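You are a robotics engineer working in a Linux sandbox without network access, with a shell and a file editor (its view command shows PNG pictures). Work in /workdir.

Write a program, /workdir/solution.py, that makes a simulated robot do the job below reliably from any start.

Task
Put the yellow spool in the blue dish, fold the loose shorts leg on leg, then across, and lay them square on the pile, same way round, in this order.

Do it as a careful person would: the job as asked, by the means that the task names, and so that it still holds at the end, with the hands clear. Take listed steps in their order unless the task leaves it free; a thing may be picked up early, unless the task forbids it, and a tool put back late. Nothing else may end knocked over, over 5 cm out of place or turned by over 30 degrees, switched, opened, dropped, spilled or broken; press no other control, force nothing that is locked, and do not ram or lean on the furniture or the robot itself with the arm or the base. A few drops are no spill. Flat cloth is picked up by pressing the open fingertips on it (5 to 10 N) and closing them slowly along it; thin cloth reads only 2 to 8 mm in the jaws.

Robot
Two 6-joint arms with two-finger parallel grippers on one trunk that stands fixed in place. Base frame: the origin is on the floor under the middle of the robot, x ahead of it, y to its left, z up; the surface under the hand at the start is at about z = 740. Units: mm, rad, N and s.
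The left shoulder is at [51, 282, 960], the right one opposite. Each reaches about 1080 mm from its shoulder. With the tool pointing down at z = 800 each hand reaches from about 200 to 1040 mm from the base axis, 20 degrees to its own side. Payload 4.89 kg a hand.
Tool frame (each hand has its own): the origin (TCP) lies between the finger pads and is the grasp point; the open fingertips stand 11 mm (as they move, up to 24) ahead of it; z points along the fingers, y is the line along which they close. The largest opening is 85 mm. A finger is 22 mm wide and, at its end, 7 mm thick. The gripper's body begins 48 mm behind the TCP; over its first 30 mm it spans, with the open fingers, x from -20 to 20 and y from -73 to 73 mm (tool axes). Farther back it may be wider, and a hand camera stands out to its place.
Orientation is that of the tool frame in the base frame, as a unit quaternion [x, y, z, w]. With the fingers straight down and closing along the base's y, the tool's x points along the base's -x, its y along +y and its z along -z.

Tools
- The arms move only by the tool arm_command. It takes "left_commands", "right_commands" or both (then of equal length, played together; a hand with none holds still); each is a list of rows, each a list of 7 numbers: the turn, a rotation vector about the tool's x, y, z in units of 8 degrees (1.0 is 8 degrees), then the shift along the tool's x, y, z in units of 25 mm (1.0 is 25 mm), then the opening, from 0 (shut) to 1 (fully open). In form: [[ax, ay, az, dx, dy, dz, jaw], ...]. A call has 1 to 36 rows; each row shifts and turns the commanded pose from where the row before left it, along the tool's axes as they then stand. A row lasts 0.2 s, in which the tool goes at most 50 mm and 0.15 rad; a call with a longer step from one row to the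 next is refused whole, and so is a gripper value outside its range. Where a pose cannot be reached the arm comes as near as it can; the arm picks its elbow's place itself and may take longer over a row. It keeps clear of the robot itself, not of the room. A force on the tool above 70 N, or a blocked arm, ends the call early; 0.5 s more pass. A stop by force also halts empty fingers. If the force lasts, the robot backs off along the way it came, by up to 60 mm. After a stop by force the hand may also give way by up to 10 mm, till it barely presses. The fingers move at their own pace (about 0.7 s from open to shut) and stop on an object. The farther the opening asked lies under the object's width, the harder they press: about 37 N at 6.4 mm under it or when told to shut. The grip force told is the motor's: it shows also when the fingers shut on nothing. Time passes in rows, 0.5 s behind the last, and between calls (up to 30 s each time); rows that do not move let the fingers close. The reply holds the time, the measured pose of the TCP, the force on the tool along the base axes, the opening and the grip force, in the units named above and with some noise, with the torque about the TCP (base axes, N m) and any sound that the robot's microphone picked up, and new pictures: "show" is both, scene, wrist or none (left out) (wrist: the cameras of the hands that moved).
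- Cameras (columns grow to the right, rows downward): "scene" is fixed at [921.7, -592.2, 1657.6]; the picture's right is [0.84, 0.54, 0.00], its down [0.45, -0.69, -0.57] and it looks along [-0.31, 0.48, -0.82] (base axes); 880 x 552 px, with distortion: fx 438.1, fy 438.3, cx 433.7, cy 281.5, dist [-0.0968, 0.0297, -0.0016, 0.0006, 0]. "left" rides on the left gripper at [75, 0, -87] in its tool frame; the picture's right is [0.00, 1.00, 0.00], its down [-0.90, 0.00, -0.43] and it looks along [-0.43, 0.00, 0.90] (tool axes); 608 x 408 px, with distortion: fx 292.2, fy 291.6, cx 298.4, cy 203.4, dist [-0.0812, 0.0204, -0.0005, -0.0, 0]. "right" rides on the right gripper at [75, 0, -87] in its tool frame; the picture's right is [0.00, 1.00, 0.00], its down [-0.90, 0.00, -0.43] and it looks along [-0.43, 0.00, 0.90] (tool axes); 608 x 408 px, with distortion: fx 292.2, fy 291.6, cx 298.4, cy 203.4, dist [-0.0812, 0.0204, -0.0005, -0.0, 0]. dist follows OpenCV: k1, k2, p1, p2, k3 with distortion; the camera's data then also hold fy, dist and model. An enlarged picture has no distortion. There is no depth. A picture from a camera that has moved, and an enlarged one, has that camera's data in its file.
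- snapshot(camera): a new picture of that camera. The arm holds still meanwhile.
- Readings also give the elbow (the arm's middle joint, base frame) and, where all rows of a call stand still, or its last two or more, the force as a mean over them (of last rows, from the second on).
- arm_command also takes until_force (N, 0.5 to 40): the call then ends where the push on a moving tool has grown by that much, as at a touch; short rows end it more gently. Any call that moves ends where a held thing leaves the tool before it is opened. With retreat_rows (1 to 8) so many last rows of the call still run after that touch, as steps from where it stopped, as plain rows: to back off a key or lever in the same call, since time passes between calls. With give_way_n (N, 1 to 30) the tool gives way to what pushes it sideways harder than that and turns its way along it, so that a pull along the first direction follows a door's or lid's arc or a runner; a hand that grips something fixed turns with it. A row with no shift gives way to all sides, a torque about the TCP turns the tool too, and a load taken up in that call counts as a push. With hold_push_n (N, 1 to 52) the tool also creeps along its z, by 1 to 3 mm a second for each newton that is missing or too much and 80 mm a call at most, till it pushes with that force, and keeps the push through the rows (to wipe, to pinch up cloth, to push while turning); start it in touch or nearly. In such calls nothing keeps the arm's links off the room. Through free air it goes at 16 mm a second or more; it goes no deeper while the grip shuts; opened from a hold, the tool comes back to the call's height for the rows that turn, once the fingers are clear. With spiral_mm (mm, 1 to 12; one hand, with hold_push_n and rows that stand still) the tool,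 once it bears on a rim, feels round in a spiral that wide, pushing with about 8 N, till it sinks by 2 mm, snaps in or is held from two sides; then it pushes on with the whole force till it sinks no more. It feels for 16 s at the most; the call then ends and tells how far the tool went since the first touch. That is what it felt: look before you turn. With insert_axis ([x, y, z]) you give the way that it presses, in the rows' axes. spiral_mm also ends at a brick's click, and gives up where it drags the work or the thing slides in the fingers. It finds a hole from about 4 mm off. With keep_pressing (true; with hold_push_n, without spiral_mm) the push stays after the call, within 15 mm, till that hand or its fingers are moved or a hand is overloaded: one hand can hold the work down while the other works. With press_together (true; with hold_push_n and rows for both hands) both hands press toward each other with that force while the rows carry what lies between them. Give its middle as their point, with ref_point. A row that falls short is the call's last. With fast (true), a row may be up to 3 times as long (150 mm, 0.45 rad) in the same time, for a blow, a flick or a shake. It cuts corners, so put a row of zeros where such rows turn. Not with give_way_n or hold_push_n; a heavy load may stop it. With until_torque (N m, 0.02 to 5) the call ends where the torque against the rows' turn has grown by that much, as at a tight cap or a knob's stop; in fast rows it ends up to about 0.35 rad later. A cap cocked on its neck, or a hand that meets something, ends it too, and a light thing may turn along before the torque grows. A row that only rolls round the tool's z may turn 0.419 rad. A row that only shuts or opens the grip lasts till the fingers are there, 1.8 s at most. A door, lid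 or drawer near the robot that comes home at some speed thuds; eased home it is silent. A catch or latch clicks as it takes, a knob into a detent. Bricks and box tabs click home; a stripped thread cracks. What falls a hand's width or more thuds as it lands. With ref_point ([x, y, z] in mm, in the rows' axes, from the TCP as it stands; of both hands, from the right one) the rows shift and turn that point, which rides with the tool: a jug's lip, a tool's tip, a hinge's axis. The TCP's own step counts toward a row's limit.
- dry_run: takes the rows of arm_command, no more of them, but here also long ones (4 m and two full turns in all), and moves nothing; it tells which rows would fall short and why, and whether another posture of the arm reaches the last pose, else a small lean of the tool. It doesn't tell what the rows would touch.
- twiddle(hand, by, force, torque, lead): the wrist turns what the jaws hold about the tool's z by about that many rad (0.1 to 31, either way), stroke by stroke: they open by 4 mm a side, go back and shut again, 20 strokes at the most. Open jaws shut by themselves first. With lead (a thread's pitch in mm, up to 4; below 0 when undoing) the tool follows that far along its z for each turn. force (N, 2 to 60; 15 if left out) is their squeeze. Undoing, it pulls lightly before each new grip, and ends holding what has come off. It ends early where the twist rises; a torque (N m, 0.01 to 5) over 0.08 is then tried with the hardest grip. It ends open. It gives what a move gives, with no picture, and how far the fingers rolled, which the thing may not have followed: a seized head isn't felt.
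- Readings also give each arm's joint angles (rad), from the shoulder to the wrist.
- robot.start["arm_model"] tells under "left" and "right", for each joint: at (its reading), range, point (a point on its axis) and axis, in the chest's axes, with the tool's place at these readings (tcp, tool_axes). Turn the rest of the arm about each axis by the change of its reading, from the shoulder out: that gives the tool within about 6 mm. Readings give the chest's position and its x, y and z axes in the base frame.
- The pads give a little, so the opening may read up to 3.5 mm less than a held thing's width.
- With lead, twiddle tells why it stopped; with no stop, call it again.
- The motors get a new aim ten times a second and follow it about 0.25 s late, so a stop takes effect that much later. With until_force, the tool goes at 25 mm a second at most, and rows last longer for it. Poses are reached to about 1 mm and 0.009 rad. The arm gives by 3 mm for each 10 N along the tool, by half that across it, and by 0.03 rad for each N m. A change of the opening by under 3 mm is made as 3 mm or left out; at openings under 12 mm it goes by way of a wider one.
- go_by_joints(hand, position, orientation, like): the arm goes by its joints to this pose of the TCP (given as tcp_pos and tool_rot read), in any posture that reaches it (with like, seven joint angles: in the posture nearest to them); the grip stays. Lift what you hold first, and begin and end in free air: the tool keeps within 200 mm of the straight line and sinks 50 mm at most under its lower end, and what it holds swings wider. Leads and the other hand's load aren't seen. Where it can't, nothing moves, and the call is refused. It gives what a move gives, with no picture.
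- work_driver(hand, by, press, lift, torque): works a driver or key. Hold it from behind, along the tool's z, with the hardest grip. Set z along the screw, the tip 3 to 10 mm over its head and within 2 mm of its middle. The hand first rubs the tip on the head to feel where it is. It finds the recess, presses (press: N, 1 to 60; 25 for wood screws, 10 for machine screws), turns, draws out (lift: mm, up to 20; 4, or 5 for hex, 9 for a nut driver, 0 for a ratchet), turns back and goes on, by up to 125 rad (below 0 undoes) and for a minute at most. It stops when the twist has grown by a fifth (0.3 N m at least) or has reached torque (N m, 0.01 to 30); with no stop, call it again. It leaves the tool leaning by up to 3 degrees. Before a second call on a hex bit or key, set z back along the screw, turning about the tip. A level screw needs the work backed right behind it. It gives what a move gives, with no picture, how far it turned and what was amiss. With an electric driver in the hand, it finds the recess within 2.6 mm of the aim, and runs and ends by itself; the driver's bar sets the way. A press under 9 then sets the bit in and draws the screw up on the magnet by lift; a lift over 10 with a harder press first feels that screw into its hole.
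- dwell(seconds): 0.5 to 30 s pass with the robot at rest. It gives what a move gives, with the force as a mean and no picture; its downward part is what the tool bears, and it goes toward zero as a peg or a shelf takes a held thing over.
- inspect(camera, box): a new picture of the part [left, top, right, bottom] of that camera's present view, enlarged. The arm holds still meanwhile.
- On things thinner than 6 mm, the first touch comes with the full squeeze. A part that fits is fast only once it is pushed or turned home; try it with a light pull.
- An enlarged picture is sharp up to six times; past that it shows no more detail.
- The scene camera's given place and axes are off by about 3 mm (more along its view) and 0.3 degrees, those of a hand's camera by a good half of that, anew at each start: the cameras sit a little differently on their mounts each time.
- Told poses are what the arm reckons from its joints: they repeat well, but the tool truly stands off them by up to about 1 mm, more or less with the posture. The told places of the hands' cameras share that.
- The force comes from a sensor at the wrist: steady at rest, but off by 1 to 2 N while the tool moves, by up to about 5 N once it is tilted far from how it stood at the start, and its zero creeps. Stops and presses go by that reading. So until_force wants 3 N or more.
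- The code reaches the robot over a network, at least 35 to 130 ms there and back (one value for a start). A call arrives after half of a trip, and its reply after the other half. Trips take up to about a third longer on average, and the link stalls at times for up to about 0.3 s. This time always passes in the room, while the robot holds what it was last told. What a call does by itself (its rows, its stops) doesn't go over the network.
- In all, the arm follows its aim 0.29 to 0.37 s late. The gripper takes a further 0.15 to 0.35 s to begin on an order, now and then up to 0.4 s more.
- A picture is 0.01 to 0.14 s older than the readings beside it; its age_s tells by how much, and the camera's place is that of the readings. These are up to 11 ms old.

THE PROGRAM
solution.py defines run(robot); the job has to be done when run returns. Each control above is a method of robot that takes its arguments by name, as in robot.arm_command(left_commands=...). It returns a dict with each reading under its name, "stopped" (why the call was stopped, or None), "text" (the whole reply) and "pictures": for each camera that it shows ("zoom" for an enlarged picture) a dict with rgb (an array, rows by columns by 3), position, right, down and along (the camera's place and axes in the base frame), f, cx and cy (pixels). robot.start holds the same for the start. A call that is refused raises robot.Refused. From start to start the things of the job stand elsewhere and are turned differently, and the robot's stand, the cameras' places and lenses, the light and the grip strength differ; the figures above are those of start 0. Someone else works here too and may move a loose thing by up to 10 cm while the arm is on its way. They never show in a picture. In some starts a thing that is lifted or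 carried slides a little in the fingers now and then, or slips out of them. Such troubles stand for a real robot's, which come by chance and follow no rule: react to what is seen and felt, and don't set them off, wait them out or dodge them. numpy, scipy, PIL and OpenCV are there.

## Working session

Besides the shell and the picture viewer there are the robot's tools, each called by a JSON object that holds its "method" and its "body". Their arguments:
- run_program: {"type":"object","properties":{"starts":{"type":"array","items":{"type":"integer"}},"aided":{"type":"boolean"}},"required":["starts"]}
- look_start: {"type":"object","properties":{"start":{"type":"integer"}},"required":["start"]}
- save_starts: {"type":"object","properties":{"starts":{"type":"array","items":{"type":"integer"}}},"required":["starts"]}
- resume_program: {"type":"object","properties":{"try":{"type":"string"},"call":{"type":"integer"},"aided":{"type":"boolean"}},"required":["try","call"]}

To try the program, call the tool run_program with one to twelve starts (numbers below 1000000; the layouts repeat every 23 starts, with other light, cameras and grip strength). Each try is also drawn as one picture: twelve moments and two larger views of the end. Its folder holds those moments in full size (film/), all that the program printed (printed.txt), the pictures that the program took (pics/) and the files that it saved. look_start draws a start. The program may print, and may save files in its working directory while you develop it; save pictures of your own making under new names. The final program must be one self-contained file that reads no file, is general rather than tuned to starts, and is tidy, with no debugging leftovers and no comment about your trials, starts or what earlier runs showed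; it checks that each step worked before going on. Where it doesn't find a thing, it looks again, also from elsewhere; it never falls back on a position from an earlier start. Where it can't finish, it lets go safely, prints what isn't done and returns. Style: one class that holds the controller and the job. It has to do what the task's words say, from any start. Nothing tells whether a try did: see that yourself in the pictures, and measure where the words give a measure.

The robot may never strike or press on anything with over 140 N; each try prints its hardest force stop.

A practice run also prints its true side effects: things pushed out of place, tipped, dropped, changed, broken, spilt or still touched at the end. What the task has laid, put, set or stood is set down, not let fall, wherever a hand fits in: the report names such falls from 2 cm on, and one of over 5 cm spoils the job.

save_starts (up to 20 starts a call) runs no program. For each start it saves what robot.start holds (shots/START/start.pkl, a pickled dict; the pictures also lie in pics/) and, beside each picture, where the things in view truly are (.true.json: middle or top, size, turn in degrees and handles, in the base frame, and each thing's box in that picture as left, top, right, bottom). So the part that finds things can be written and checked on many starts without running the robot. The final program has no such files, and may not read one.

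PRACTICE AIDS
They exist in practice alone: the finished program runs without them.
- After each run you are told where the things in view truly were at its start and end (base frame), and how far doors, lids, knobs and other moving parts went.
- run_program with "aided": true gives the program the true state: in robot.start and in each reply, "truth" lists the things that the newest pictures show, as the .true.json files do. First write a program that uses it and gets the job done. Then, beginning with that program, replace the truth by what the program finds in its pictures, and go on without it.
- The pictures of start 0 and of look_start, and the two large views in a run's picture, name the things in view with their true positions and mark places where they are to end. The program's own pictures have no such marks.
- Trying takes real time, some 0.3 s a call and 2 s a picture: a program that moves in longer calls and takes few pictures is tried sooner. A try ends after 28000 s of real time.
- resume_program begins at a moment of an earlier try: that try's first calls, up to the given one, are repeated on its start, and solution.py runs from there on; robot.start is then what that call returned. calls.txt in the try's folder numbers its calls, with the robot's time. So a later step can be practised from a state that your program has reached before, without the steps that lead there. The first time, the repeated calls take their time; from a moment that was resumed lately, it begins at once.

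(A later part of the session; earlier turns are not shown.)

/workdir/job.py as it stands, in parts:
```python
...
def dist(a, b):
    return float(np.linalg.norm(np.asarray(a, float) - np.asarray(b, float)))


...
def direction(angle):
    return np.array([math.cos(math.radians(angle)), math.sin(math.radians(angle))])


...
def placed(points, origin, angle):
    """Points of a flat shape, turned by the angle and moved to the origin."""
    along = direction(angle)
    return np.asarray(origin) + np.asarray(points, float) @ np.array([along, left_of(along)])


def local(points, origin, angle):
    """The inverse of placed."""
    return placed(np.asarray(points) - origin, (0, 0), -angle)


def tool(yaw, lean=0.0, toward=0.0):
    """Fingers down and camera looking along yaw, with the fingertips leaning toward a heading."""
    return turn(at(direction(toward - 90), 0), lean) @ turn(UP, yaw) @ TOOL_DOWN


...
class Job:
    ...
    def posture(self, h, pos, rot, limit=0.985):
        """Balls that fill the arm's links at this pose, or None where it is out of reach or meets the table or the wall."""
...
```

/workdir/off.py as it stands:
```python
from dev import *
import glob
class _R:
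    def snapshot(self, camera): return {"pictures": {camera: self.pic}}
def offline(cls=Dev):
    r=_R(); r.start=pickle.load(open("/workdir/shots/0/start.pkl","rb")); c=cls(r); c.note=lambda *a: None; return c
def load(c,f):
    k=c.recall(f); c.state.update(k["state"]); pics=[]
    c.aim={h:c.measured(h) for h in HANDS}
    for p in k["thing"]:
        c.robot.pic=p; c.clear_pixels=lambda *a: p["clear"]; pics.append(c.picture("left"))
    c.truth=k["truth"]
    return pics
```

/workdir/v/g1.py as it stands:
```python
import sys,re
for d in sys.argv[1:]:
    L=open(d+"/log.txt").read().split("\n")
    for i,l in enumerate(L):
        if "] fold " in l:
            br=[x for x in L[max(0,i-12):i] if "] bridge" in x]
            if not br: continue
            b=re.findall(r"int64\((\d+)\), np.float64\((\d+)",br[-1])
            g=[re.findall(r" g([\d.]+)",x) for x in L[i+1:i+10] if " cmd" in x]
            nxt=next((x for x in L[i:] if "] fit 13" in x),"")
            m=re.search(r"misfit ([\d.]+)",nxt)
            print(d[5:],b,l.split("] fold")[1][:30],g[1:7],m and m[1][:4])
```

```bash
cd /workdir; cat dev.py; cat solution.py; cat v/sum.py; cat v/t.py
```

```text
import time, pickle, os, json
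from job import *
import job
np.set_printoptions(precision=1, suppress=True, linewidth=250)
class DevMixin:
    def model(self):
        return self.robot.start.get("arm_model") or pickle.load(open("/workdir/shots/0/start.pkl","rb"))["arm_model"]
    t0 = time.time(); count = 0; cap = 2700; calls = 0; truth = None
    def note(self, *a):
        with open("log.txt", "a") as f: print(f"[{time.time()-self.t0:5.0f} {self.state['clock']:6.1f}]", *a, file=f)
    def log_move(self, commands, options, miss):
        if time.time() - self.t0 > self.cap: raise TimeoutError
        r = self.state; hs = [k[:-9] for k in commands]
        self.note(" cmd", len(next(iter(commands.values()))), options or "", " ".join(f"{h[0].upper()}{np.round(self.measured(h)[0]).astype(int).tolist()} g{self.gap(h)} F{r[h+'_wrist_force']}" for h in hs), f"miss {miss:.0f}", r["stopped"] or "",
                  " | ".join(l for l in r["text"].split("\n") if l.split(":")[0] not in r and not l.startswith("pic") and l.strip())[:300])
    def true_cloth(self):
        for t in self.truth or []:
            if t["name"].startswith("loose"): return t
    def show(self, name, view, mask=None, marks=(), lines=()):
        im = np.clip(view["tint"]*np.float32([200,185,160])*1.15, 0, 255).astype(np.uint8); im[~view["seen"]] = (40,0,40)
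        im = np.ascontiguousarray(im[..., ::-1])
        if mask is not None:
            cs,_ = cv2.findContours(mask.astype(np.uint8), cv2.RETR_LIST, cv2.CHAIN_APPROX_NONE); cv2.drawContours(im, cs, -1, (0,160,0), 1)
        for m in marks:
            c = cell(m); cv2.drawMarker(im, (int(c[1]), int(c[0])), (0,255,255), cv2.MARKER_CROSS, 12, 1)
        for l in lines:
            cv2.polylines(im, [np.int32(np.round(cell(l)[:, ::-1]))], True, (0,0,255), 1)
        t = self.true_cloth()
        if t and "own_corners" in t:
            for p, col in zip(t["own_corners"]+[t["neck"]], [(0,0,255),(0,128,255),(255,255,0),(255,0,0),(255,0,255)]):
                c = cell(p); cv2.circle(im, (int(c[1]), int(c[0])), 4, col, -1)
            self.note("truth", name, t["own_corners"], t["neck"], t["lies_open"], t["top_z"])
        self.count += 1
        if self.table is not None:
            a, b = np.maximum(cell(self.table[0]-40).astype(int),0), cell(self.table[1]+40).astype(int); im = im[a[0]:b[0], a[1]:b[1]]
        cv2.imwrite(f"m_{self.count:02d}_{name}.png", im[::-1, ::-1])
    def keep(self, name, pics):
        self.count += 1
        pickle.dump({"thing": [{k: v for k, v in p.items() if k not in ("tint", "warmth")} for p in pics], "truth": self.truth, "mem": {k: getattr(self, k, None) for k in MEM},
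                     "state": {k:v for k,v in self.state.items() if k!="pictures"}}, open(f"k_{self.count:02d}_{name}.pkl","wb"))
        self.note("kept", self.count, name)
    def peek(self, name):
        for cam in ("scene",) + tuple(h for h in HANDS if self.jaw[h] == 0):
            r = self.robot.snapshot(camera=cam); self.count += 1
            cv2.imwrite(f"p_{self.count:02d}_{name}_{cam}.jpg", r["pictures"][cam]["rgb"][..., ::-1])
    def snap(self, name, cam="left"):
        r = self.robot.snapshot(camera=cam); self.count += 1
        cv2.imwrite(f"p_{self.count:02d}_{name}_{cam}.jpg", r["pictures"][cam]["rgb"][..., ::-1])
    def eye(self, h, eye, target):
        eye = np.array(eye, float); ray = unit(np.array(target, float) - eye); side = unit(np.cross(ray, UP)) * -1
        rot = np.column_stack([np.cross(side, ray), side, ray]) @ turn([0, 1, 0], 10)
        if rot[2, 0] < 0: rot = np.column_stack([np.cross(-side, ray), -side, ray]) @ turn([0, 1, 0], 10)
        return eye - rot @ CAMERA_AT, rot, 1.0
    def recall(self, f):
        k = pickle.load(open(f, "rb"))
        for n, v in k.get("mem", {"table": k.get("table")}).items(): setattr(self, n, v)
        if self.table is not None: self.wall = self.table[1, 0] - 15
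        if self.pile is not None and self.dish is not None: self.mark_obstacles()
        return k
    def pile_note(self, view, cloth, origin, angle, misfit):
        t = self.true_cloth()
        self.note("on pile", "off", np.round(local(placed(FOLDED_MIDDLE, origin, angle), *self.target) - FOLDED_MIDDLE), f"{wrap(angle - self.target[1]):.1f} misfit {misfit:.0f} over(near,right,far,left)", np.round(self.overhangs(cloth)), "area", area_of(cloth),
                  "| true", np.round(local(np.array(t["own_corners"] + [t["neck"]])[:, :2], *self.target)).astype(int).tolist() if t else None, t and t["top_z"])
        self.show("end", view, cloth, [], lines=[placed(FOLDED, *self.target)])
MEM = ("table", "dish", "pile", "shorts_at", "target")
class Dev(DevMixin, Job):
    no_redo = False; cap = 4200
    start_no = int(os.getcwd().split("start")[-1]) if "start" in os.getcwd() else 0
    most_slant = 45 if start_no in (163, 178) else 39; sideways = 1.0; give = 12; drag = start_no != 186
    def square_on_pile(self):
        neat = super().square_on_pile(); self.note("neat", neat)
        return neat and not (self.start_no in (139, 150) and self.fresh_starts == 0)
import sys, traceback
sys.path.insert(0, "/workdir")
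from dev import *
def run(robot):
    job = Dev(robot)
    try:
        job.work()
    except Exception as error:
        job.note("CRASH", traceback.format_exc())
        print("crash", repr(error))
import sys,re
for d in sys.argv[1:]:
    out=[]; k=None; seen=set()
    for l in open(d+"/log.txt"):
        m=re.match(r"\[\s*\d+\s+([\d.]+)\] (.*)",l)
        if not m: continue
        t,r=float(m[1]),m[2]
        if r.startswith("kept") and r.endswith("look"): k=r.split()[1]; out.append(f"\n   {t:.0f} k{k}")
        elif r.startswith("fit"):
            n=r.split()[1]; mm=re.search(r"misfit ([\d.]+) area ([\d.]+)",r); out.append({"23":"S","18":"S","13":"H","9":"F"}[n]+f"{float(mm[1]):.0f}/{float(mm[2])/1000:.0f}")
        elif r.startswith("edges"): out.append("e["+",".join(x[0] for x in re.findall(r"'(seam|waist)'",r))+"]")
        elif r.startswith("trail"): out.append("trail")
        elif r.startswith("lay "): out.append("lay"+r.split("span")[1].split(".")[0].replace(" ",""))
        elif r.startswith("fold "): out.append("FOLD")
        elif r.startswith("bridge"): out.append("br"+str(re.findall(r"int64\((\d+)\), np.float64\((\d+)",r)).replace("'","").replace(" ",""))
        elif r.startswith(("thin","neat")): out.append(r)
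        elif r.startswith("flaps"): out.append(r)
        elif r.startswith("pile plan"): out.append("PILE "+r[10:50])
        elif r.startswith("pull"): out.append("\n     "+r)
        elif r.startswith("CRASH"): out.append("CRASH")
        elif r.startswith("on pile"): out.append("\n     "+re.sub(r"(\.\d)\d+",r"\1",r))
        elif r.startswith("ERROR"): out.append("!"+r[6:60])
        elif "70 N" in r: out.append("!70N")
    s=" ".join(out)
    print(d, s if "-l" in sys.argv[0] else re.sub(r"\n   (?! )","| ",s))
import sys; sys.path.insert(0,"/workdir")
from off import *
class F(Dev):
    def move(self,*legs,**o):
        if not self.feasible(legs): print("   INFEASIBLE move", sys._getframe(1).f_code.co_name, sys._getframe(2).f_code.co_name, [{h:(np.round(v[0]) if v and v[0] is not None else None) for h,v in l.items() if h in HANDS} for l in legs])
        for h,t in self.tracks(legs).items(): self.aim[h]=t[-1][:2]; self.jaw[h]=t[-1][2]
    def expect_cloth(self,h): pass
    show=keep=peek=snap=lambda *a,**k: None
    def gap(self,h): return 10
    def stretch(self,m): return m-50
    def take_tail(self,h,way): self.pinch_corner(h,[(self.pos(OTHER[h])[:2]-450*way,way)])
    def lay(self,end,angle,*a): self.last=(end,angle); return super().lay(end,angle,*a)
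    def look_at_shorts(self,h): self.up(); return None, self.zipped
    def up(self): self.travel({x:self.view_pose(x,(650,SIDE[x]*200+100),660) for x in HANDS})
    def measure_pile(self): self.travel({"left":self.rest_pose("left"),"right":self.view_pose("right",GRID[self.pile].mean(0),500)})
L=json.load(open("/workdir/v/layouts.json")); mode=sys.argv[1]
for n in (sys.argv[2:] or L):
    l=L[n]; c=offline(F); c.most_slant=int(os.environ.get('S',39)); c.sideways=float(os.environ.get('W',0)); t=time.time(); A=l["angle"]; c.target=(placed((-1,14),l["origin"],A),A); c.pile=filled(placed(FOLDED,*c.target)); c.dish=(np.array(l["dish"]),l["dish_yaw"])
    far=l["table"][1][0] if l["table"] else round((l["dish"][0]+258)/50)*50+4
    c.table=np.array([[far-758,-950],[far,l["table"][1][1] if l["table"] else 648.]]); c.wall=far-15; c.mark_obstacles(); c.shorts_at=np.array([far-400,250.])
    print(n,c.table.tolist()); c.note=lambda *a: print("    ",*a) if a[0] not in ("trail","lay","bridge") and (mode!="pile" or a[0]=="pile plan") else None
    m=filled(c.shorts_at+np.array([110*direction(a) for a in range(0,360,30)]))
    try:
      if mode=="all":
        c.shake_out(m); c.up(); c.shorts_at=np.array([far-400,250.]); c.shake_out(m); e,a=c.last; c.up()
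        m=filled(placed([(0,-310),(400,-178),(400,178),(0,310)],e,a))
        print("     hems", c.lay_by_hems(m,placed([(0,-310),(460,300)],e,a))); e,a=c.last; c.up(); m=filled(placed([(0,-310),(400,-178),(400,178),(0,310)],e,a))
        assert c.lay_by_waist(m,placed([(400,-178),(400,178)],e,a)); e,a=c.last; o=e+15*direction(a); a+=180; c.up()
        c.zipped=filled(placed(np.vstack([OUTER_SEAM,OUTER_SEAM[::-1]*(1,-1)]),o,a))
        assert c.fold_leg_on_leg(filled(placed(SPREAD,o,a)),o,a); c.up(); a=195; o=c.shorts_at-placed((230,120),(0,0),a)
      else: a=195; o=np.array([far-758+480,200.])
      c.up(); assert c.fold_across(filled(placed(HALVED,o,a)),o,a); c.up(); o=c.shorts_at+(-130,145)
      assert c.lay_on_pile(filled(placed(FOLDED,o,0)),o,0); c.measure_pile()
    except (RuntimeError,AssertionError,TypeError) as e: print("   ERR",repr(e),e.__traceback__.tb_lineno)
    print("  t",round(time.time()-t,1))
```

```bash
cd /workdir; python3 v/sum.py runs/029_start* | cut -c1-900
```

```text
runs/029_start138 | 36 k4 S283/42 e[] trail trail lay590 | 107 k10 S160/179 e[w,s] lay274 | 133 k12 S12/225 br[(44,144),(58,100)] | 157 k14 br[(0,32),(0,32)] FOLD | 188 k17 H72/138 S166/141 e[s,s] lay517 | 216 k19 S134/142 e[s] lay517 | 244 k21 S141/137 e[] trail trail !stopped in row 7 (left hand): the held thing left the  | 330 k27 S249/53 e[] trail trail lay590 | 404 k33 S157/110 e[w,s,w] lay303 | 430 k35 S172/153 e[w,s,w] lay590 | 459 k37 S180/134 e[w,s] CRASH
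runs/029_start139 | 41 k4 S284/40 e[] trail trail lay590 | 114 k10 S140/150 e[s] lay590 | 148 k12 S175/156 e[s] lay590 | 176 k14 S173/157 e[w] lay263 | 201 k16 S22/221 br[(42,72),(52,40)] | 222 k18 br[(0,32),(0,32)] FOLD | 252 k21 H12/118 flaps 0.0 FOLD | 277 k24 F27/75 F6/72 PILE [0. 0.] (0.0, 3, 0, [(20, -8), (-12, 20) 
     on pile off [ 1. -6.] -0.9 misfit 9 over(near,right,far,left) [-0.  2.  6. -0.] area 72492.0 | true [[179, -297], [185, -266], [277, -180], [262, -193], [271, -19]] 806.0 flaps 0.0 neat True F6/72 | 350 k32 S259/52 e[] trail trail lay590 | 421 k38 S189/102 e[] trail trail !stopped in row 9 (right hand): the held thing left the | 474 k42 S227/60 e[] CRASH
runs/029_start140 | 40 k4 S265/42 e[] trail trail lay590 | 106 k10 S153/180 e[w,s,s] lay273 | 133 k12 S26/216 br[(44,148),(58,120)] | 156 k14 br[(44,36),(48,32)] FOLD | 187 k17 H12/117 flaps 0.0 FOLD | 218 k20 F28/73 F6/72 PILE [-35.  72.] (4.0, 39, 0, [(28, 20), (-12 
     on pile off [-44.   6.] 8.3 misfit 19 over(near,right,far,left) [ 52. -17. -40.  15.] area 67968.0 | true [[118, -203], [157, -237], [220, -146], [196, -165], [186, 9]] 812.0 
     pull [198.  25.] 53 [ 58. -15.] 16 
     on pile off [-22.   6.] -1.2 misfit 36 over(near,right,far,left) [ 22. -18. -16.   8.] area 69368.0 | true [[118, -204], [157, -237], [252, -161], [236, -176], [229, -10]] 819.0 
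     pull [ 168. -230.] -21 [22. -4.] 16 
     on pile off [-18.   3.] 3.6 misfit 37 over(near,right,far,left) [23. -9. -6.  5.] area 68880.0 | true [[122, -203], [165, -238], [254, -161], [242, -173], [230, -9]] 817.0 
     pull [238.  12.] 49 [23. -8.] 16 
     on pile off [-9.  2.] -0.5 misfit 43 over(near,right,far,left) [ 15. -10.   1.   3.] area 69388.0 | true [[123, -204], [164, -239], [270, -163], [261, -177], [239, -18]] 819.0 
     pull [ 182. -233.] -20 [ 9. -2.] 16 
     on pile off [-5. -1.] -0.1 misfit 40 over(near,right,far,left) [ 16. -11.   1.  -0.] area 68636.0 | true [[122, -203], [162, -235], [268, -166], [261, -180], [241, -19]] 815.0 neat False F6/72 | 372 k36 S254/44 e[] trail trail CRASH
runs/029_start142 | 38 k4 S279/42 e[] trail trail lay590 | 121 k10 S129/149 e[s] lay590 | 149 k12 S145/178 e[w,s,s] lay283 | 174 k14 S37/209 br[(44,132),(58,96)] | 192 k16 br[(20,32),(20,32)] FOLD | 218 k19 H13/116 flaps 0.0 FOLD | 241 k22 F28/71 F7/71 PILE [0. 0.] (0.5, 12, 0, [(20, 20), (-12, 20 
     on pile off [ 7. -2.] 0.6 misfit 13 over(near,right,far,left) [-5. -3. 14. -2.] area 70828.0 | true [[205, -259], [197, -287], [285, -172], [253, -199], [267, -26]] 810.0 
     pull [   4. -139.] 181 [-7.  3.] 16 
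     on pile off [ 8. -3.] -0.1 misfit 14 over(near,right,far,left) [-2. -3. 13. -4.] area 69856.0 | true [[203, -259], [194, -288], [285, -172], [247, -202], [265, -32]] 816.0 
     pull [   5. -138.] 180 [-8.  3.] 16 
     on pile off [ 3. -2.] -0.9 misfit 19 over(near,right,far,left) [ 1. -5.  6. -3.] area 68820.0 | true [[197, -261], [181, -284], [275, -177], [234, -205], [259, -38]] 823.0 flaps 0.0 neat True
runs/029_start145 | 38 k4 S291/40 e[] trail trail !stopped in row 8 (right hand): the held thing left the | 83 k8 S226/55 e[] trail trail lay584 | 157 k14 S145/146 e[s] lay590 | 183 k16 S133/164 e[w,s] lay282 | 207 k18 S48/220 br[(44,148),(58,112)] | 225 k20 br[(22,32),(22,32)] FOLD | 256 k23 H10/114 flaps 0.0 FOLD | 281 k26 F25/71 F7/71 PILE [-3. 15.] (2.2, 27, 0, [(32, 20), (-12,  
     on pile off [-4. -1.] 2.3 misfit 7 over(near,right,far,left) [ 6. -4. -5. -0.] area 70352.0 | true [[163, -248], [191, -283], [260, -186], [251, -168], [257, -1]] 808.0 flaps 0.0 neat True
runs/029_start146 | 38 k4 S274/41 e[] trail trail lay590 | 112 k10 S151/184 e[w,s,s] lay279 | 137 k12 S33/232 br[(42,160),(57,128)] | 156 k14 br[(41,32),(41,32)] FOLD | 187 k17 H13/115 flaps 0.0 FOLD | 214 k20 F12/72 F6/71 PILE [0. 0.] (0.5, 15, 0, [(20, 20), (-12, 20 
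     on pile off [12. -2.] 4.5 misfit 18 over(near,right,far,left) [-10.  -3.  11.  -2.] area 68860.0 | true [[204, -269], [214, -288], [280, -180], [253, -194], [255, -8]] 804.0 
     pull [   9. -147.] 184 [-12.  13.] 16 
     on pile off [ 3. -2.] 0.9 misfit 14 over(near,right,far,left) [ 1. -0. -2. -3.] area 68928.0 | true [[195, -274], [189, -289], [264, -188], [234, -202], [254, -17]] 815.0 flaps 0.0 neat True
runs/029_start150 | 39 k4 S274/40 e[] trail trail lay590 | 113 k10 S207/91 e[] trail trail lay590 | 191 k16 S194/115 e[w] lay304 | 217 k18 S17/227 br[(42,148),(58,108)] | 238 k20 br[(30,32),(30,32)] FOLD | 263 k23 H12/115 flaps 0.0 FOLD | 290 k26 F21/71 F7/71 PILE [0. 0.] (0.0, 0, 0, [(32, 20), (-12, 20) 
     on pile off [ 3. -6.] -1.4 misfit 19 over(near,right,far,left) [-4. -1.  5. -3.] area 69956.0 | true [[182, -261], [180, -287], [249, -211], [264, -196], [268, -33]] 808.0 flaps 0.0 neat True F6/71 | 366 k34 S297/33 e[] trail trail lay590 | 444 k40 S148/172 e[s,w] CRASH
runs/029_start155 | 30 k2 S273/42 e[] trail trail lay590 | 102 k8 S171/172 e[s,w] lay284 | 130 k10 S19/230 br[(42,152),(58,100)] | 147 k12 br[(2,32),(2,32)] FOLD | 178 k15 H15/117 flaps 0.0 FOLD | 204 k18 F22/75 F8/71 PILE [-18.  36.] (4.2, 39, 0, [(28, 20), (-12 
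     on pile off [-22.   2.] 3.1 misfit 17 over(near,right,far,left) [ 24. -15. -27.   5.] area 67572.0 | true [[155, -198], [174, -270], [237, -172], [233, -178], [236, 2]] 807.0 
     pull [234.  10.] 48 [25. -4.] 13 
     on pile off [-11.   5.] -0.5 misfit 28 over(near,right,far,left) [ 11. -15.  -5.   4.] area 69016.0 | true [[155, -198], [174, -270], [242, -175], [253, -175], [239, -11]] 813.0 
     pull [ 180. -231.] -20 [11. -5.] 16 
     on pile off [-9.  1.] 1.9 misfit 26 over(near,right,far,left) [10. -9. -3. -1.] area 67772.0 | true [[159, -204], [184, -258], [242, -181], [259, -176], [239, -11]] 810.0 
     pull [251.   5.] 47 [12. -5.] 15 
     on pile off [-4.  1.] 0.3 misfit 30 over(near,right,far,left) [  2. -10.   6.  -1.] area 67052.0 | true [[159, -204], [184, -259], [248, -180], [266, -176], [224, -24]] 812.0 flaps 0.0 neat True
runs/029_start160 | 34 k4 S278/40 e[] trail trail lay590 | 106 k10 S213/67 e[] trail trail lay590 | 183 k16 S165/140 e[s] lay590 | 210 k18 S161/162 e[w,s] lay285 | 235 k20 S24/223 br[(44,140),(58,100)] | 258 k22 br[(14,32),(14,32)] FOLD | 288 k25 H10/113 flaps 0.0 FOLD | 312 k28 F27/72 F7/71 PILE [-8. 29.] (3.5, 36, 0, [(32, 20), (-12,  
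     on pile off [-21.   3.] 3.3 misfit 20 over(near,right,far,left) [ 20. -17. -27.   5.] area 67000.0 | true [[173, -245], [137, -264], [232, -174], [231, -166], [234, -1]] 808.0 
     pull [235.  12.] 48 [26. -9.] 16 
     on pile off [-9.  5.] 0.6 misfit 24 over(near,right,far,left) [  6. -17.  -4.   6.] area 69084.0 | true [[173, -247], [137, -264], [247, -180], [245, -172], [243, -12]] 812.0 flaps 0.0 neat True
runs/029_start163 | 37 k4 S274/41 e[] trail trail lay590 | 113 k10 S159/180 e[w,s,s] lay274 | 139 k12 S25/214 br[(44,152),(58,128)] | 160 k14 br[(36,32),(36,32)] FOLD | 194 k17 H17/116 flaps 0.0 FOLD | 222 k20 F11/74 F7/71 PILE [-22.  45.] (5.5, 45, 0, [(28, 20), (-12 
     on pile off [-30.  -2.] 2.9 misfit 54 over(near,right,far,left) [ 25. -19. -37.   1.] area 62132.0 | true [[130, -216], [164, -223], [229, -167], [212, -179], [218, -10]] 812.0 
     pull [226.   5.] 48 [34. -5.] 16 
     on pile off [-16.   4.] -2.3 misfit 57 over(near,right,far,left) [  9. -23. -13.   6.] area 63720.0 | true [[130, -216], [164, -224], [245, -172], [233, -178], [235, -17]] 815.0 
     pull [ 172. -234.] -22 [18. -4.] 16 
     on pile off [-11.   0.] 0.6 misfit 56 over(near,right,far,left) [  4. -17. -13.   0.] area 61728.0 | true [[133, -220], [161, -217], [241, -176], [237, -181], [235, -17]] 815.0 neat False F7/71 | 341 k32 S287/43 e[] trail trail lay491 | 431 k38 S117/145 e[] trail CRASH
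runs/029_start178 | 35 k2 S273/40 e[] trail trail !stopped in row 14 (right hand): the held thing left th | 88 k6 S231/61 e[] trail trail lay577 | 169 k12 S150/129 e[] trail trail lay590 | 238 k18 S142/128 e[s] lay590 | 268 k20 S142/162 e[w] lay286 | 296 k22 S26/224 br[(44,144),(56,116)] | 315 k24 br[(28,32),(28,32)] FOLD | 345 k27 H10/115 flaps 0.0 FOLD | 370 k30 F27/72 F8/71 PILE [-4.  9.] (5.7, 45, 0, [(20, 20), (-12,  CRASH
runs/029_start186 | 41 k4 S270/40 e[] trail trail lay590 | 116 k10 S141/181 e[s,w] lay244 | 142 k12 S37/204 e[s,s] lay590 | 173 k14 S143/168 e[s,s] lay590 | 204 k16 S150/166 e[s,s] lay590 | 238 k18 S161/143 e[s] !70N lay590 | 268 k20 S142/174 e[w,s] lay280 | 295 k22 S41/206 br[(44,144),(56,120)] | 315 k24 br[(36,32),(36,32)] FOLD | 344 k27 H9/111 flaps 0.0 FOLD | 369 k30 F24/73 F6/72 PILE [-35.  72.] (4.0, 39, 0, [(28, 20), (-12 
     on pile off [-29.  54.] 1.8 misfit 29 over(near,right,far,left) [ 27. -77. -21.  51.] area 66600.0 | true [[139, -171], [162, -198], [230, -92], [221, -116], [223, 68]] 811.0 
     pull [ 166. -178.] -18 [ 25. -56.] 16 
     on pile off [-19.  33.] 1.9 misfit 21 over(near,right,far,left) [ 21. -32. -13.  34.] area 71832.0 | true [[135, -176], [179, -241], [253, -101], [241, -131], [227, 52]] 807.0 
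     pull [ 176. -200.] -18 [ 16. -35.] 16 
     on pile off [-15.  27.] 3.1 misfit 26 over(near,right,far,left) [ 19. -16.  -4.  32.] area 74628.0 | true [[137, -179], [175, -260], [259, -101], [246, -132], [229, 51]] 810.0 
     pull [ 182. -204.] -17 [ 14. -29.] 16 
     on pile off [-1. 14.] 2.5 misfit 24 over(near,right,far,left) [10. -4.  8. 24.] area 75508.0 | true [[137, -182], [175, -270], [277, -132], [260, -163], [255, 29]] 813.0 
     pull [ 190. -273.] -42 [ -7. -17.] 16 CRASH
```

```bash
cd /workdir; ls shots/2 runs/029_start155 | head -80; python3 -c "
import json,glob
for f in glob.glob('shots/2/**/*scene*.true.json',recursive=True): print(json.dumps(json.load(open(f)))[:3000])"; cat runs/029_start155/printed.txt | tail -20
```

```text
runs/029_start155:
calls.txt
film
film.png
k_02_look.pkl
k_04_tail.pkl
k_06_tail.pkl
k_08_look.pkl
k_10_look.pkl
k_12_look.pkl
k_15_look.pkl
k_18_look.pkl
k_20_pile.pkl
k_22_pile.pkl
k_24_pile.pkl
k_26_pile.pkl
k_28_pile.pkl
log.txt
m_01_survey.png
m_03_look.png
m_05_tail.png
m_07_tail.png
m_09_look.png
m_11_look.png
m_13_look.png
m_16_look.png
m_19_look.png
m_23_end.png
m_25_end.png
m_27_end.png
m_29_end.png
p_14_hung_scene.jpg
p_17_hung_scene.jpg
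p_21_carried_scene.jpg
pics
printed.txt
solution.py

shots/2:
pics
start.pkl
{"time_s": 0.0, "things": [{"name": "yellow spool", "centre": [468.0, -125.0, 758.0], "size": [35.0, 35.0, 52.0], "yaw": -155.0, "tilt": 90, "foot_top_z": [740.0, 775.0], "box": [420, 385, 464, 418]}, {"name": "fold dish", "top": [535.0, -300.0, 744.0], "size": [104.0, 84.0], "yaw": 5.0}, {"name": "loose pinstripe shorts", "centre": [568.0, 206.0, 776.0], "corners": [[636.0, 81.0, 743.0], [626.0, 308.0, 741.0], [482.0, 278.0, 794.0], [506.0, 93.0, 765.0]], "top_z": 867.0, "own_corners": [[520.0, 222.0, 741.0], [515.0, 104.0, 741.0], [624.0, 83.0, 744.0], [659.0, 229.0, 742.0]], "lies_open": 0.18, "neck": [582.0, 129.0, 741.0], "box": [308, 223, 445, 332]}, {"name": "blue dish", "centre": [535.0, -300.0, 751.0], "size": [110.0, 90.0, 22.0], "yaw": 5.0, "tilt": 0, "foot_top_z": [740.0, 762.0], "box": [517, 414, 622, 497]}]}
The spool is in the dish, and the shorts lie folded on the pile.
```

```bash
cd /workdir; grep -n -A28 "kept 14 look" runs/029_start138/log.txt | cut -c1-260; cat zoom.py
```

```text
83:[ 1206  156.8] kept 14 look
84-[ 1206  156.8] truth look [[343.0, -113.0, 740.0], [344.0, 357.0, 752.0], [822.0, 285.0, 744.0], [818.0, -81.0, 748.0]] [834.0, 99.0, 742.0] 0.88 763.0
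85-[ 1206  156.8] bridge (array([402. , 117.4]), np.int64(0), np.float64(32.0)) (array([402. , 117.4]), np.int64(0), np.float64(32.0))
86-[ 1206  156.8] fold [600. 175.] -65 32 {'left': (array([807., 103., 766.]), -1, 0), 'right': (array([406., 117., 768.]), -1, 13)}
87-[ 1210  160.6]  cmd 12  L[803, 106, 832] g45.5 F[0.0, 0.2, -0.1] R[406, 116, 837] g70.3 F[0.2, 0.1, 0.9] miss 6  
88-[ 1215  161.9]  cmd 3  L[803, 107, 765] g45.9 F[-0.7, 0.3, 6.0] R[406, 117, 768] g70.3 F[0.2, 0.5, 1.0] miss 6  
89-[ 1360  173.9]  cmd 9 {'hold_push_n': 8.0} L[804, 107, 769] g8.2 F[1.7, 0.2, 8.1] R[406, 117, 768] g4.3 F[0.9, -0.1, 7.8] miss 5  
90-[ 1376  175.1]  cmd 2  L[803, 107, 794] g7.6 F[0.0, 0.2, -1.1] R[405, 117, 793] g4.3 F[0.2, 0.4, -0.4] miss 5  
91-[ 1410  177.4]  cmd 8 {'fast': True} L[909, -18, 1030] g7.3 F[-0.5, 0.5, -1.1] R[548, -185, 1033] g4.3 F[0.7, 0.9, -0.6] miss 5  
92-[ 1468  180.7]  cmd 12  L[782, 260, 772] g5.9 F[0.3, -0.4, 0.2] R[416, 89, 771] g4.3 F[0.5, -0.6, 1.1] miss 3  
93-[ 1489  182.7]  cmd 4  L[774, 277, 846] g24.1 F[-0.2, 0.4, -0.6] R[408, 106, 846] g24.4 F[0.0, -0.5, 0.2] miss 4  
94-[ 1492  185.7]  cmd 10  L[727, 256, 1159] g85.1 F[0.0, -0.4, -0.6] R[648, -121, 1159] g85.1 F[-0.5, 0.2, 0.5] miss 3  
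95-[ 1496  187.8]  cmd 5  L[517, 257, 1158] g85.1 F[0.5, 0.0, -0.2] R[781, -152, 1170] g85.1 F[-0.4, 0.6, 0.7] miss 4  
96-[ 1499  187.8] kept 17 look
97-[ 1499  187.8] truth look [[598.0, -202.0, 742.0], [461.0, -150.0, 752.0], [872.0, 108.0, 745.0], [920.0, 140.0, 745.0]] [811.0, 274.0, 751.0] 0.58 775.0
98-[ 1500  187.8] fit 13 [813.6 275.3] -147.41530832208247 misfit 71.86400073366903 area 138376.0
99-[ 1500  187.8] fit 18 [510.3 274.9] -55.936267545871466 misfit 166.08389095102388 area 140572.0
100-[ 1500  187.8] edges [('seam', np.float64(1.23), [[808.0, 274.0], [399.0, 80.0]]), ('seam', np.float64(1.09), [[605.0, -212.0], [917.0, 143.0]])]
101-[ 1505  192.3]  cmd 12  L[892, 144, 832] g46.5 F[0.1, 0.1, -0.5] R[417, 69, 832] g45.9 F[0.4, -0.4, 0.6] miss 5  
102-[ 1513  193.7]  cmd 3  L[893, 144, 765] g46.9 F[-0.8, 0.2, 4.1] R[417, 69, 764] g46.5 F[-0.4, -0.1, 5.3] miss 2  
103-[ 1578  197.3]  cmd 8 {'hold_push_n': 8.0} L[890, 143, 767] g5.0 F[0.4, 0.0, 9.9] R[426, 70, 767] g3.3 F[-2.3, 0.9, 9.9] miss 2  
104-[ 1599  198.4]  cmd 2  L[889, 143, 790] g5.0 F[0.1, 0.0, -0.3] R[426, 70, 793] g3.3 F[0.3, 0.5, 0.0] miss 7  
105-[ 1660  202.0]  cmd 14 {'fast': True} L[986, 311, 1242] g4.3 F[0.5, -0.7, -1.2] R[985, -162, 1245] g2.6 F[0.4, 1.6, -1.9] miss 8  
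106-[ 1688  204.3]  cmd 11 {'until_force': 4} L[986, 337, 1242] g4.3 F[0.7, -3.1, -1.1] R[986, -188, 1245] g3.3 F[0.6, 4.2, -2.0] miss 78 stopped in row 5 (left hand): the force on the tool changed by as much as was asked; the commanded pose now lies on the ro
107-[ 1688  204.3] lay [425.  75.] 0 span 517.4099827753561
108-[ 1765  209.4]  cmd 22  L[427, 335, 770] g4.3 F[3.1, -2.0, 6.9] R[422, -178, 773] g2.6 F[1.9, 2.0, 3.2] miss 8  
109-[ 1806  212.6]  cmd 4  L[426, 334, 848] g40.3 F[0.5, -0.3, -0.9] R[422, -178, 852] g39.9 F[0.2, -0.2, 0.3] miss 8  
110-[ 1810  216.0]  cmd 11  L[665, 284, 1311] g85.1 F[0.2, 0.3, -0.2] R[608, -142, 1311] g85.1 F[0.0, 0.6, 0.6] miss 6  
111-[ 1813  216.0] kept 19 look
import sys; sys.path.insert(0,"/workdir")
from off import *
c=offline(); ims=[]; out,half,px=sys.argv[1],float(sys.argv[2]),int(sys.argv[3])
for f in sys.argv[4:]:
    f,*ctr=f.split("@"); pics=load(c,glob.glob(f)[0]); mid=np.array([float(x) for x in ctr[0].split(",")]) if ctr else np.r_[c.shorts_at,746]
    g=np.linspace(half,-half,px); P=np.dstack([*np.meshgrid(mid[0]+g,mid[1]+g,indexing="ij"),np.full((px,px),mid[2])])
    im=np.zeros((px,px,3),np.float32); best=np.full((px,px),np.inf)
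    for p in pics:
        u,v,d=(a.astype(np.float32) for a in project(p,P)); cost=np.hypot(1.5*np.linalg.norm(P[...,:2]-p["position"][:2],axis=2),p["position"][2]-740)
        use=(cv2.remap(p["clear"].astype(np.uint8),u,v,0)>0)&(cost<best); wood=np.median((p["rgb"]/np.maximum(p["tint"],1e-3)).reshape(-1,3),axis=0)
        im[use]=(cv2.remap(p["rgb"].astype(np.float32),u,v,cv2.INTER_CUBIC)/wood)[use]; best[use]=cost[use]
    im=np.ascontiguousarray((np.clip(im*[1.0,.92,.8],0,1)**0.7*255).astype(np.uint8)[...,::-1]); t=c.true_cloth()
    if t and "own_corners" in t:
        for q,col in zip(t["own_corners"]+[t["neck"]],[(0,0,255),(0,128,255),(255,255,0),(255,0,0),(255,0,255)]):
            o=(half-(np.array(q[:2])-mid[:2]))/(2*half)*px; cv2.circle(im,(int(o[1]),int(o[0])),3,col,-1); cv2.putText(im,str(int(q[2]-740)),(int(o[1])+4,int(o[0])),0,0.45,col,1)
    cv2.putText(im,f[5:-4],(3,14),0,0.45,(255,0,0),1); ims.append(im)
n=max(1,1920//px); ims+=[np.zeros_like(ims[0])]*(-len(ims)%min(n,len(ims)))
cv2.imwrite(out,np.vstack([np.hstack(ims[i:i+n]) for i in range(0,len(ims),n)]))
```

```bash
cd /workdir; python3 zoom.py v/a.jpg 330 480 runs/029_start138/k_12* runs/029_start138/k_14* runs/029_start138/k_17* runs/029_start186/k_12*; python3 v/g1.py 2>&1 | tail -40
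```

```text
(no output)
```

View /workdir/v/a.jpg

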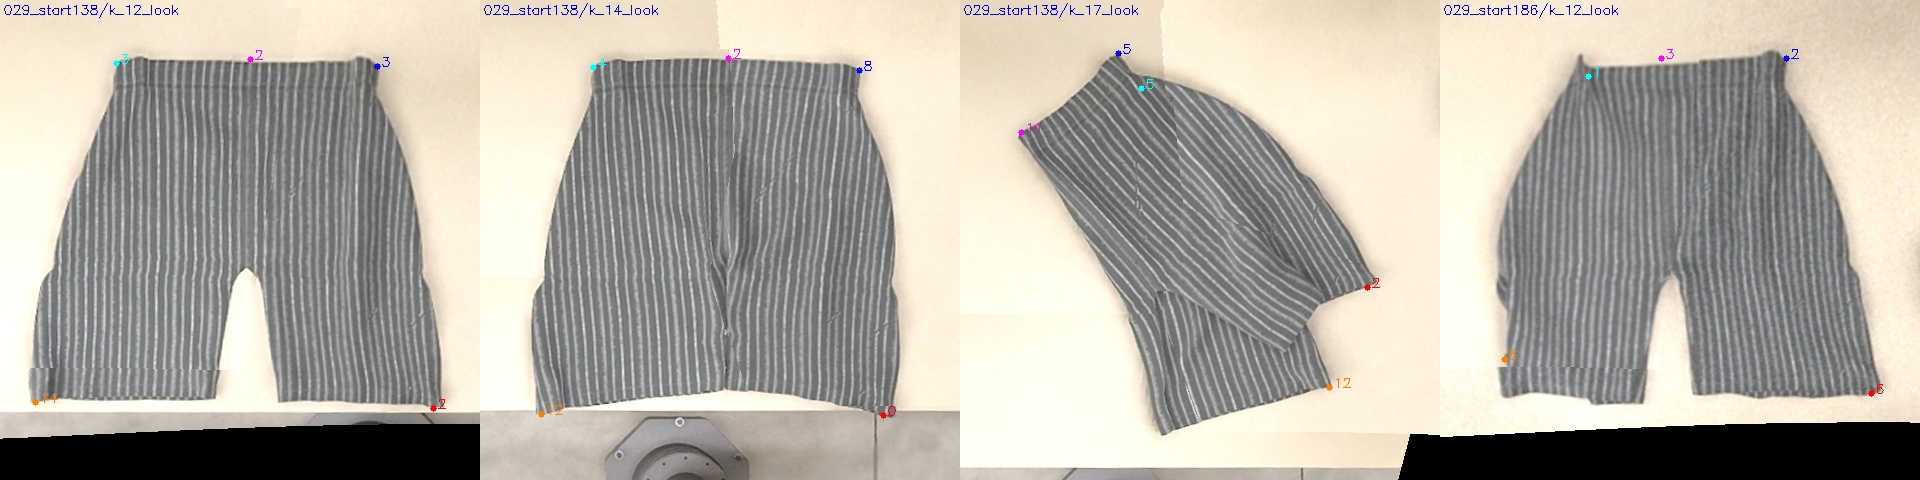

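```bash
cd /workdir; python3 -c "
import json,numpy as np
from job import *
L=json.load(open('v/layouts.json'))
for n,l in L.items():
    o=np.array(l['origin']);A=l['angle']
    print(n,np.round(o),round(A),'dish',np.round(local(np.array(l['dish']),o,A)),'dA',round(dist(placed((35,-10),o,A),(51,282))),'dC',round(dist(placed((264,0),o,A),(51,282))), l['table'])
"; for S in 39 42 45; do for W in 1 3 50; do echo S=$S W=$W; S=$S W=$W python3 v/t.py pile 2 17 | grep -E "pile plan|ERR|INF" | cut -c1-100; done; done
```

```text
0 [ 442. -487.] 6 dish [416.  74.] dA 886 dC 989 [[348.0, -946.0], [1106.0, 648.0]]
1 [ 286. -424.] 8 dish [422.  45.] dA 761 dC 833 [[346.0, -898.0], [954.0, 698.0]]
2 [ 575. -524.] -23 dish [-124.  190.] dA 996 dC 1189 [[256.0, -998.0], [1006.0, 600.0]]
3 [ 283. -411.] 12 dish [425.   3.] dA 746 dC 805 [[254.0, -900.0], [948.0, 694.0]]
4 [ 542. -435.] 16 dish [339.  75.] dA 891 dC 985 [[350.0, -850.0], [1108.0, 742.0]]
5 [ 407. -444.] 7 dish [391. -24.] dA 830 dC 929 None
6 [ 420. -499.] -6 dish [368. 118.] dA 891 dC 1026 [[344.0, -1002.0], [1054.0, 598.0]]
7 [ 456. -584.] -1 dish [442. -29.] dA 981 dC 1098 [[392.0, -1198.0], [1152.0, 404.0]]
8 [ 509. -401.] 5 dish [100. 232.] dA 848 dC 977 [[296.0, -946.0], [1054.0, 652.0]]
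9 [ 488. -350.] -1 dish [409.  37.] dA 797 dC 947 None
10 [ 326. -640.] 9 dish [428.   3.] dA 977 dC 1031 [[252.0, -1154.0], [1004.0, 446.0]]
11 [ 536. -469.] -21 dish [163. 169.] dA 928 dC 1118 None
12 [ 278. -385.] -1 dish [419.  22.] dA 726 dC 832 [[256.0, -948.0], [952.0, 648.0]]
13 [ 427. -356.] 7 dish [416. -65.] dA 764 dC 880 None
14 [ 512. -469.] -8 dish [319. 145.] dA 912 dC 1069 None
15 [ 345. -473.] -10 dish [339. 114.] dA 838 dC 974 None
16 [ 452. -238.] -7 dish [397.  17.] dA 688 dC 863 None
17 [ 694. -400.] -14 dish [-33. 284.] dA 973 dC 1169 [[446.0, -950.0], [1202.0, 646.0]]
18 [ 274. -462.] 12 dish [413. -96.] dA 791 dC 841 None
19 [ 465. -456.] -5 dish [324. 115.] dA 875 dC 1019 [[296.0, -948.0], [1054.0, 648.0]]
20 [ 510. -240.] -19 dish [330.  82.] dA 730 dC 933 None
21 [ 311. -381.] 5 dish [387. -23.] dA 732 dC 826 [[252.0, -952.0], [954.0, 650.0]]
22 [ 584. -529.] -2 dish [260. 118.] dA 999 dC 1143 [[346.0, -998.0], [1106.0, 600.0]]
S=39 W=1
     pile plan [-35.  72.] (4.0, 39, 0, [(28, 20), (-12, 20)], [[68, 68, 56, 48, 37, 34, 34, 34], [3
     pile plan [-18.  36.] (4.3, 39, 0, [(28, 20), (-12, 20)], [[68, 68, 56, 49, 38, 34, 34, 34], [3
S=39 W=3
     pile plan [-19.  88.] (4.4, 39, 0, [(20, 20), (-12, 20)], [[68, 68, 54, 46, 39, 39, 39, 39], [3
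     pile plan [-10.  44.] (4.2, 39, 0, [(28, 20), (-12, 20)], [[68, 68, 56, 48, 37, 34, 34, 34], [2
S=39 W=50
   ERR AssertionError() 33
     pile plan [-1. 50.] (4.2, 39, 0, [(28, 20), (-12, 20)], [[68, 68, 55, 46, 36, 34, 34, 34], [23,
S=42 W=1
     pile plan [-29.  58.] (4.9, 42, 0, [(20, 20), (-12, 20)], [[69, 69, 55, 48, 40, 39, 39, 39], [3
     pile plan [-11.  22.] (5.1, 42, 0, [(20, 20), (-12, 20)], [[69, 69, 56, 48, 40, 39, 39, 39], [2
S=42 W=3
     pile plan [-16.  73.] (5.0, 42, 0, [(20, 20), (-12, 20)], [[69, 69, 55, 45, 39, 39, 39, 39], [3
     pile plan [-5. 24.] (5.1, 42, 0, [(20, 20), (-12, 20)], [[69, 69, 56, 47, 40, 39, 39, 39], [23,
S=42 W=50
     pile plan [-1. 85.] (5.0, 42, 0, [(20, 20), (-12, 20)], [[69, 69, 52, 43, 39, 39, 39, 39], [3, 
     pile plan [-0. 30.] (5.1, 42, 0, [(20, 20), (-12, 20)], [[69, 69, 55, 48, 39, 39, 39, 39], [23,
S=45 W=1
     pile plan [-22.  45.] (5.5, 45, 0, [(28, 20), (-12, 20)], [[70, 70, 55, 54, 43, 43, 43, 43], [3
     pile plan [-4.  9.] (5.6, 45, 0, [(28, 20), (-12, 20)], [[70, 70, 56, 55, 44, 43, 43, 43], [23,
S=45 W=3
     pile plan [-13.  59.] (4.9, 45, 0, [(28, 20), (-12, 20)], [[66, 66, 61, 52, 43, 43, 43, 43], [3
     pile plan [-2. 10.] (5.6, 45, 0, [(28, 20), (-12, 20)], [[70, 70, 56, 55, 44, 43, 43, 43], [23,
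S=45 W=50
     pile plan [-1. 70.] (5.3, 45, 0, [(28, 20), (-12, 20)], [[66, 70, 59, 49, 43, 43, 43, 43], [3, 
     pile plan [-0. 15.] (5.4, 45, 0, [(20, 20), (-12, 20)], [[70, 66, 55, 48, 39, 39, 39, 39], [23,
```

```bash
cd /workdir; cat off.py; python3 - <<'E'
from off import *
c=offline(); c.wall=2000
a=c.arms["left"]; print({k:a[k] for k in ("offset","upper","fore","wrist","hand","base")})
for z in (800,900,1030):
  for lean in (30,45,60,68,80,90):
    out=[]
    for off in (0,-15,-30,-45,-60):
        hd=-47; best=0
        for r in range(800,1300,5):
            rot=tool(hd+off,lean,hd+off); tip=at(a["base"][:2]+r*direction(hd),z)
            if c.posture("left",tip-20*rot[:,2],rot,0.991) is not None: best=r
        out.append(best)
    print(z,lean,out)
E
```

```text
from dev import *
import glob
class _R:
    def snapshot(self, camera): return {"pictures": {camera: self.pic}}
def offline(cls=Dev):
    r=_R(); r.start=pickle.load(open("/workdir/shots/0/start.pkl","rb")); c=cls(r); c.note=lambda *a: None; return c
def load(c,f):
    k=c.recall(f); c.state.update(k["state"]); pics=[]
    c.aim={h:c.measured(h) for h in HANDS}
    for p in k["thing"]:
        c.robot.pic=p; c.clear_pixels=lambda *a: p["clear"]; pics.append(c.picture("left"))
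    c.truth=k["truth"]
    return pics
{'offset': -134.03204, 'upper': np.float64(425.04012654450406), 'fore': np.float64(391.96972942284197), 'wrist': np.float64(100.06728671573646), 'hand': 242.03123, 'base': array([ 59.9, 420.1, 960.1])}
800 30 [1035, 1030, 1020, 1000, 975]
800 45 [1070, 1070, 1055, 1030, 995]
800 60 [1085, 1080, 1065, 1040, 1005]
800 68 [0, 0, 0, 1030, 1005]
800 80 [0, 0, 0, 0, 0]
800 90 [0, 0, 0, 0, 0]
900 30 [1025, 1025, 1010, 990, 960]
900 45 [1070, 1065, 1050, 1025, 985]
900 60 [1095, 1090, 1070, 1045, 1005]
900 68 [1095, 1090, 1070, 1040, 1010]
900 80 [1085, 1075, 1050, 1015, 995]
900 90 [0, 0, 0, 0, 0]
1030 30 [995, 990, 980, 955, 925]
1030 45 [1055, 1050, 1030, 1000, 960]
1030 60 [1085, 1080, 1060, 1030, 985]
1030 68 [1095, 1090, 1065, 1035, 995]
1030 80 [1095, 1085, 1055, 1020, 1000]
1030 90 [1080, 1070, 1035, 980, 915]
```

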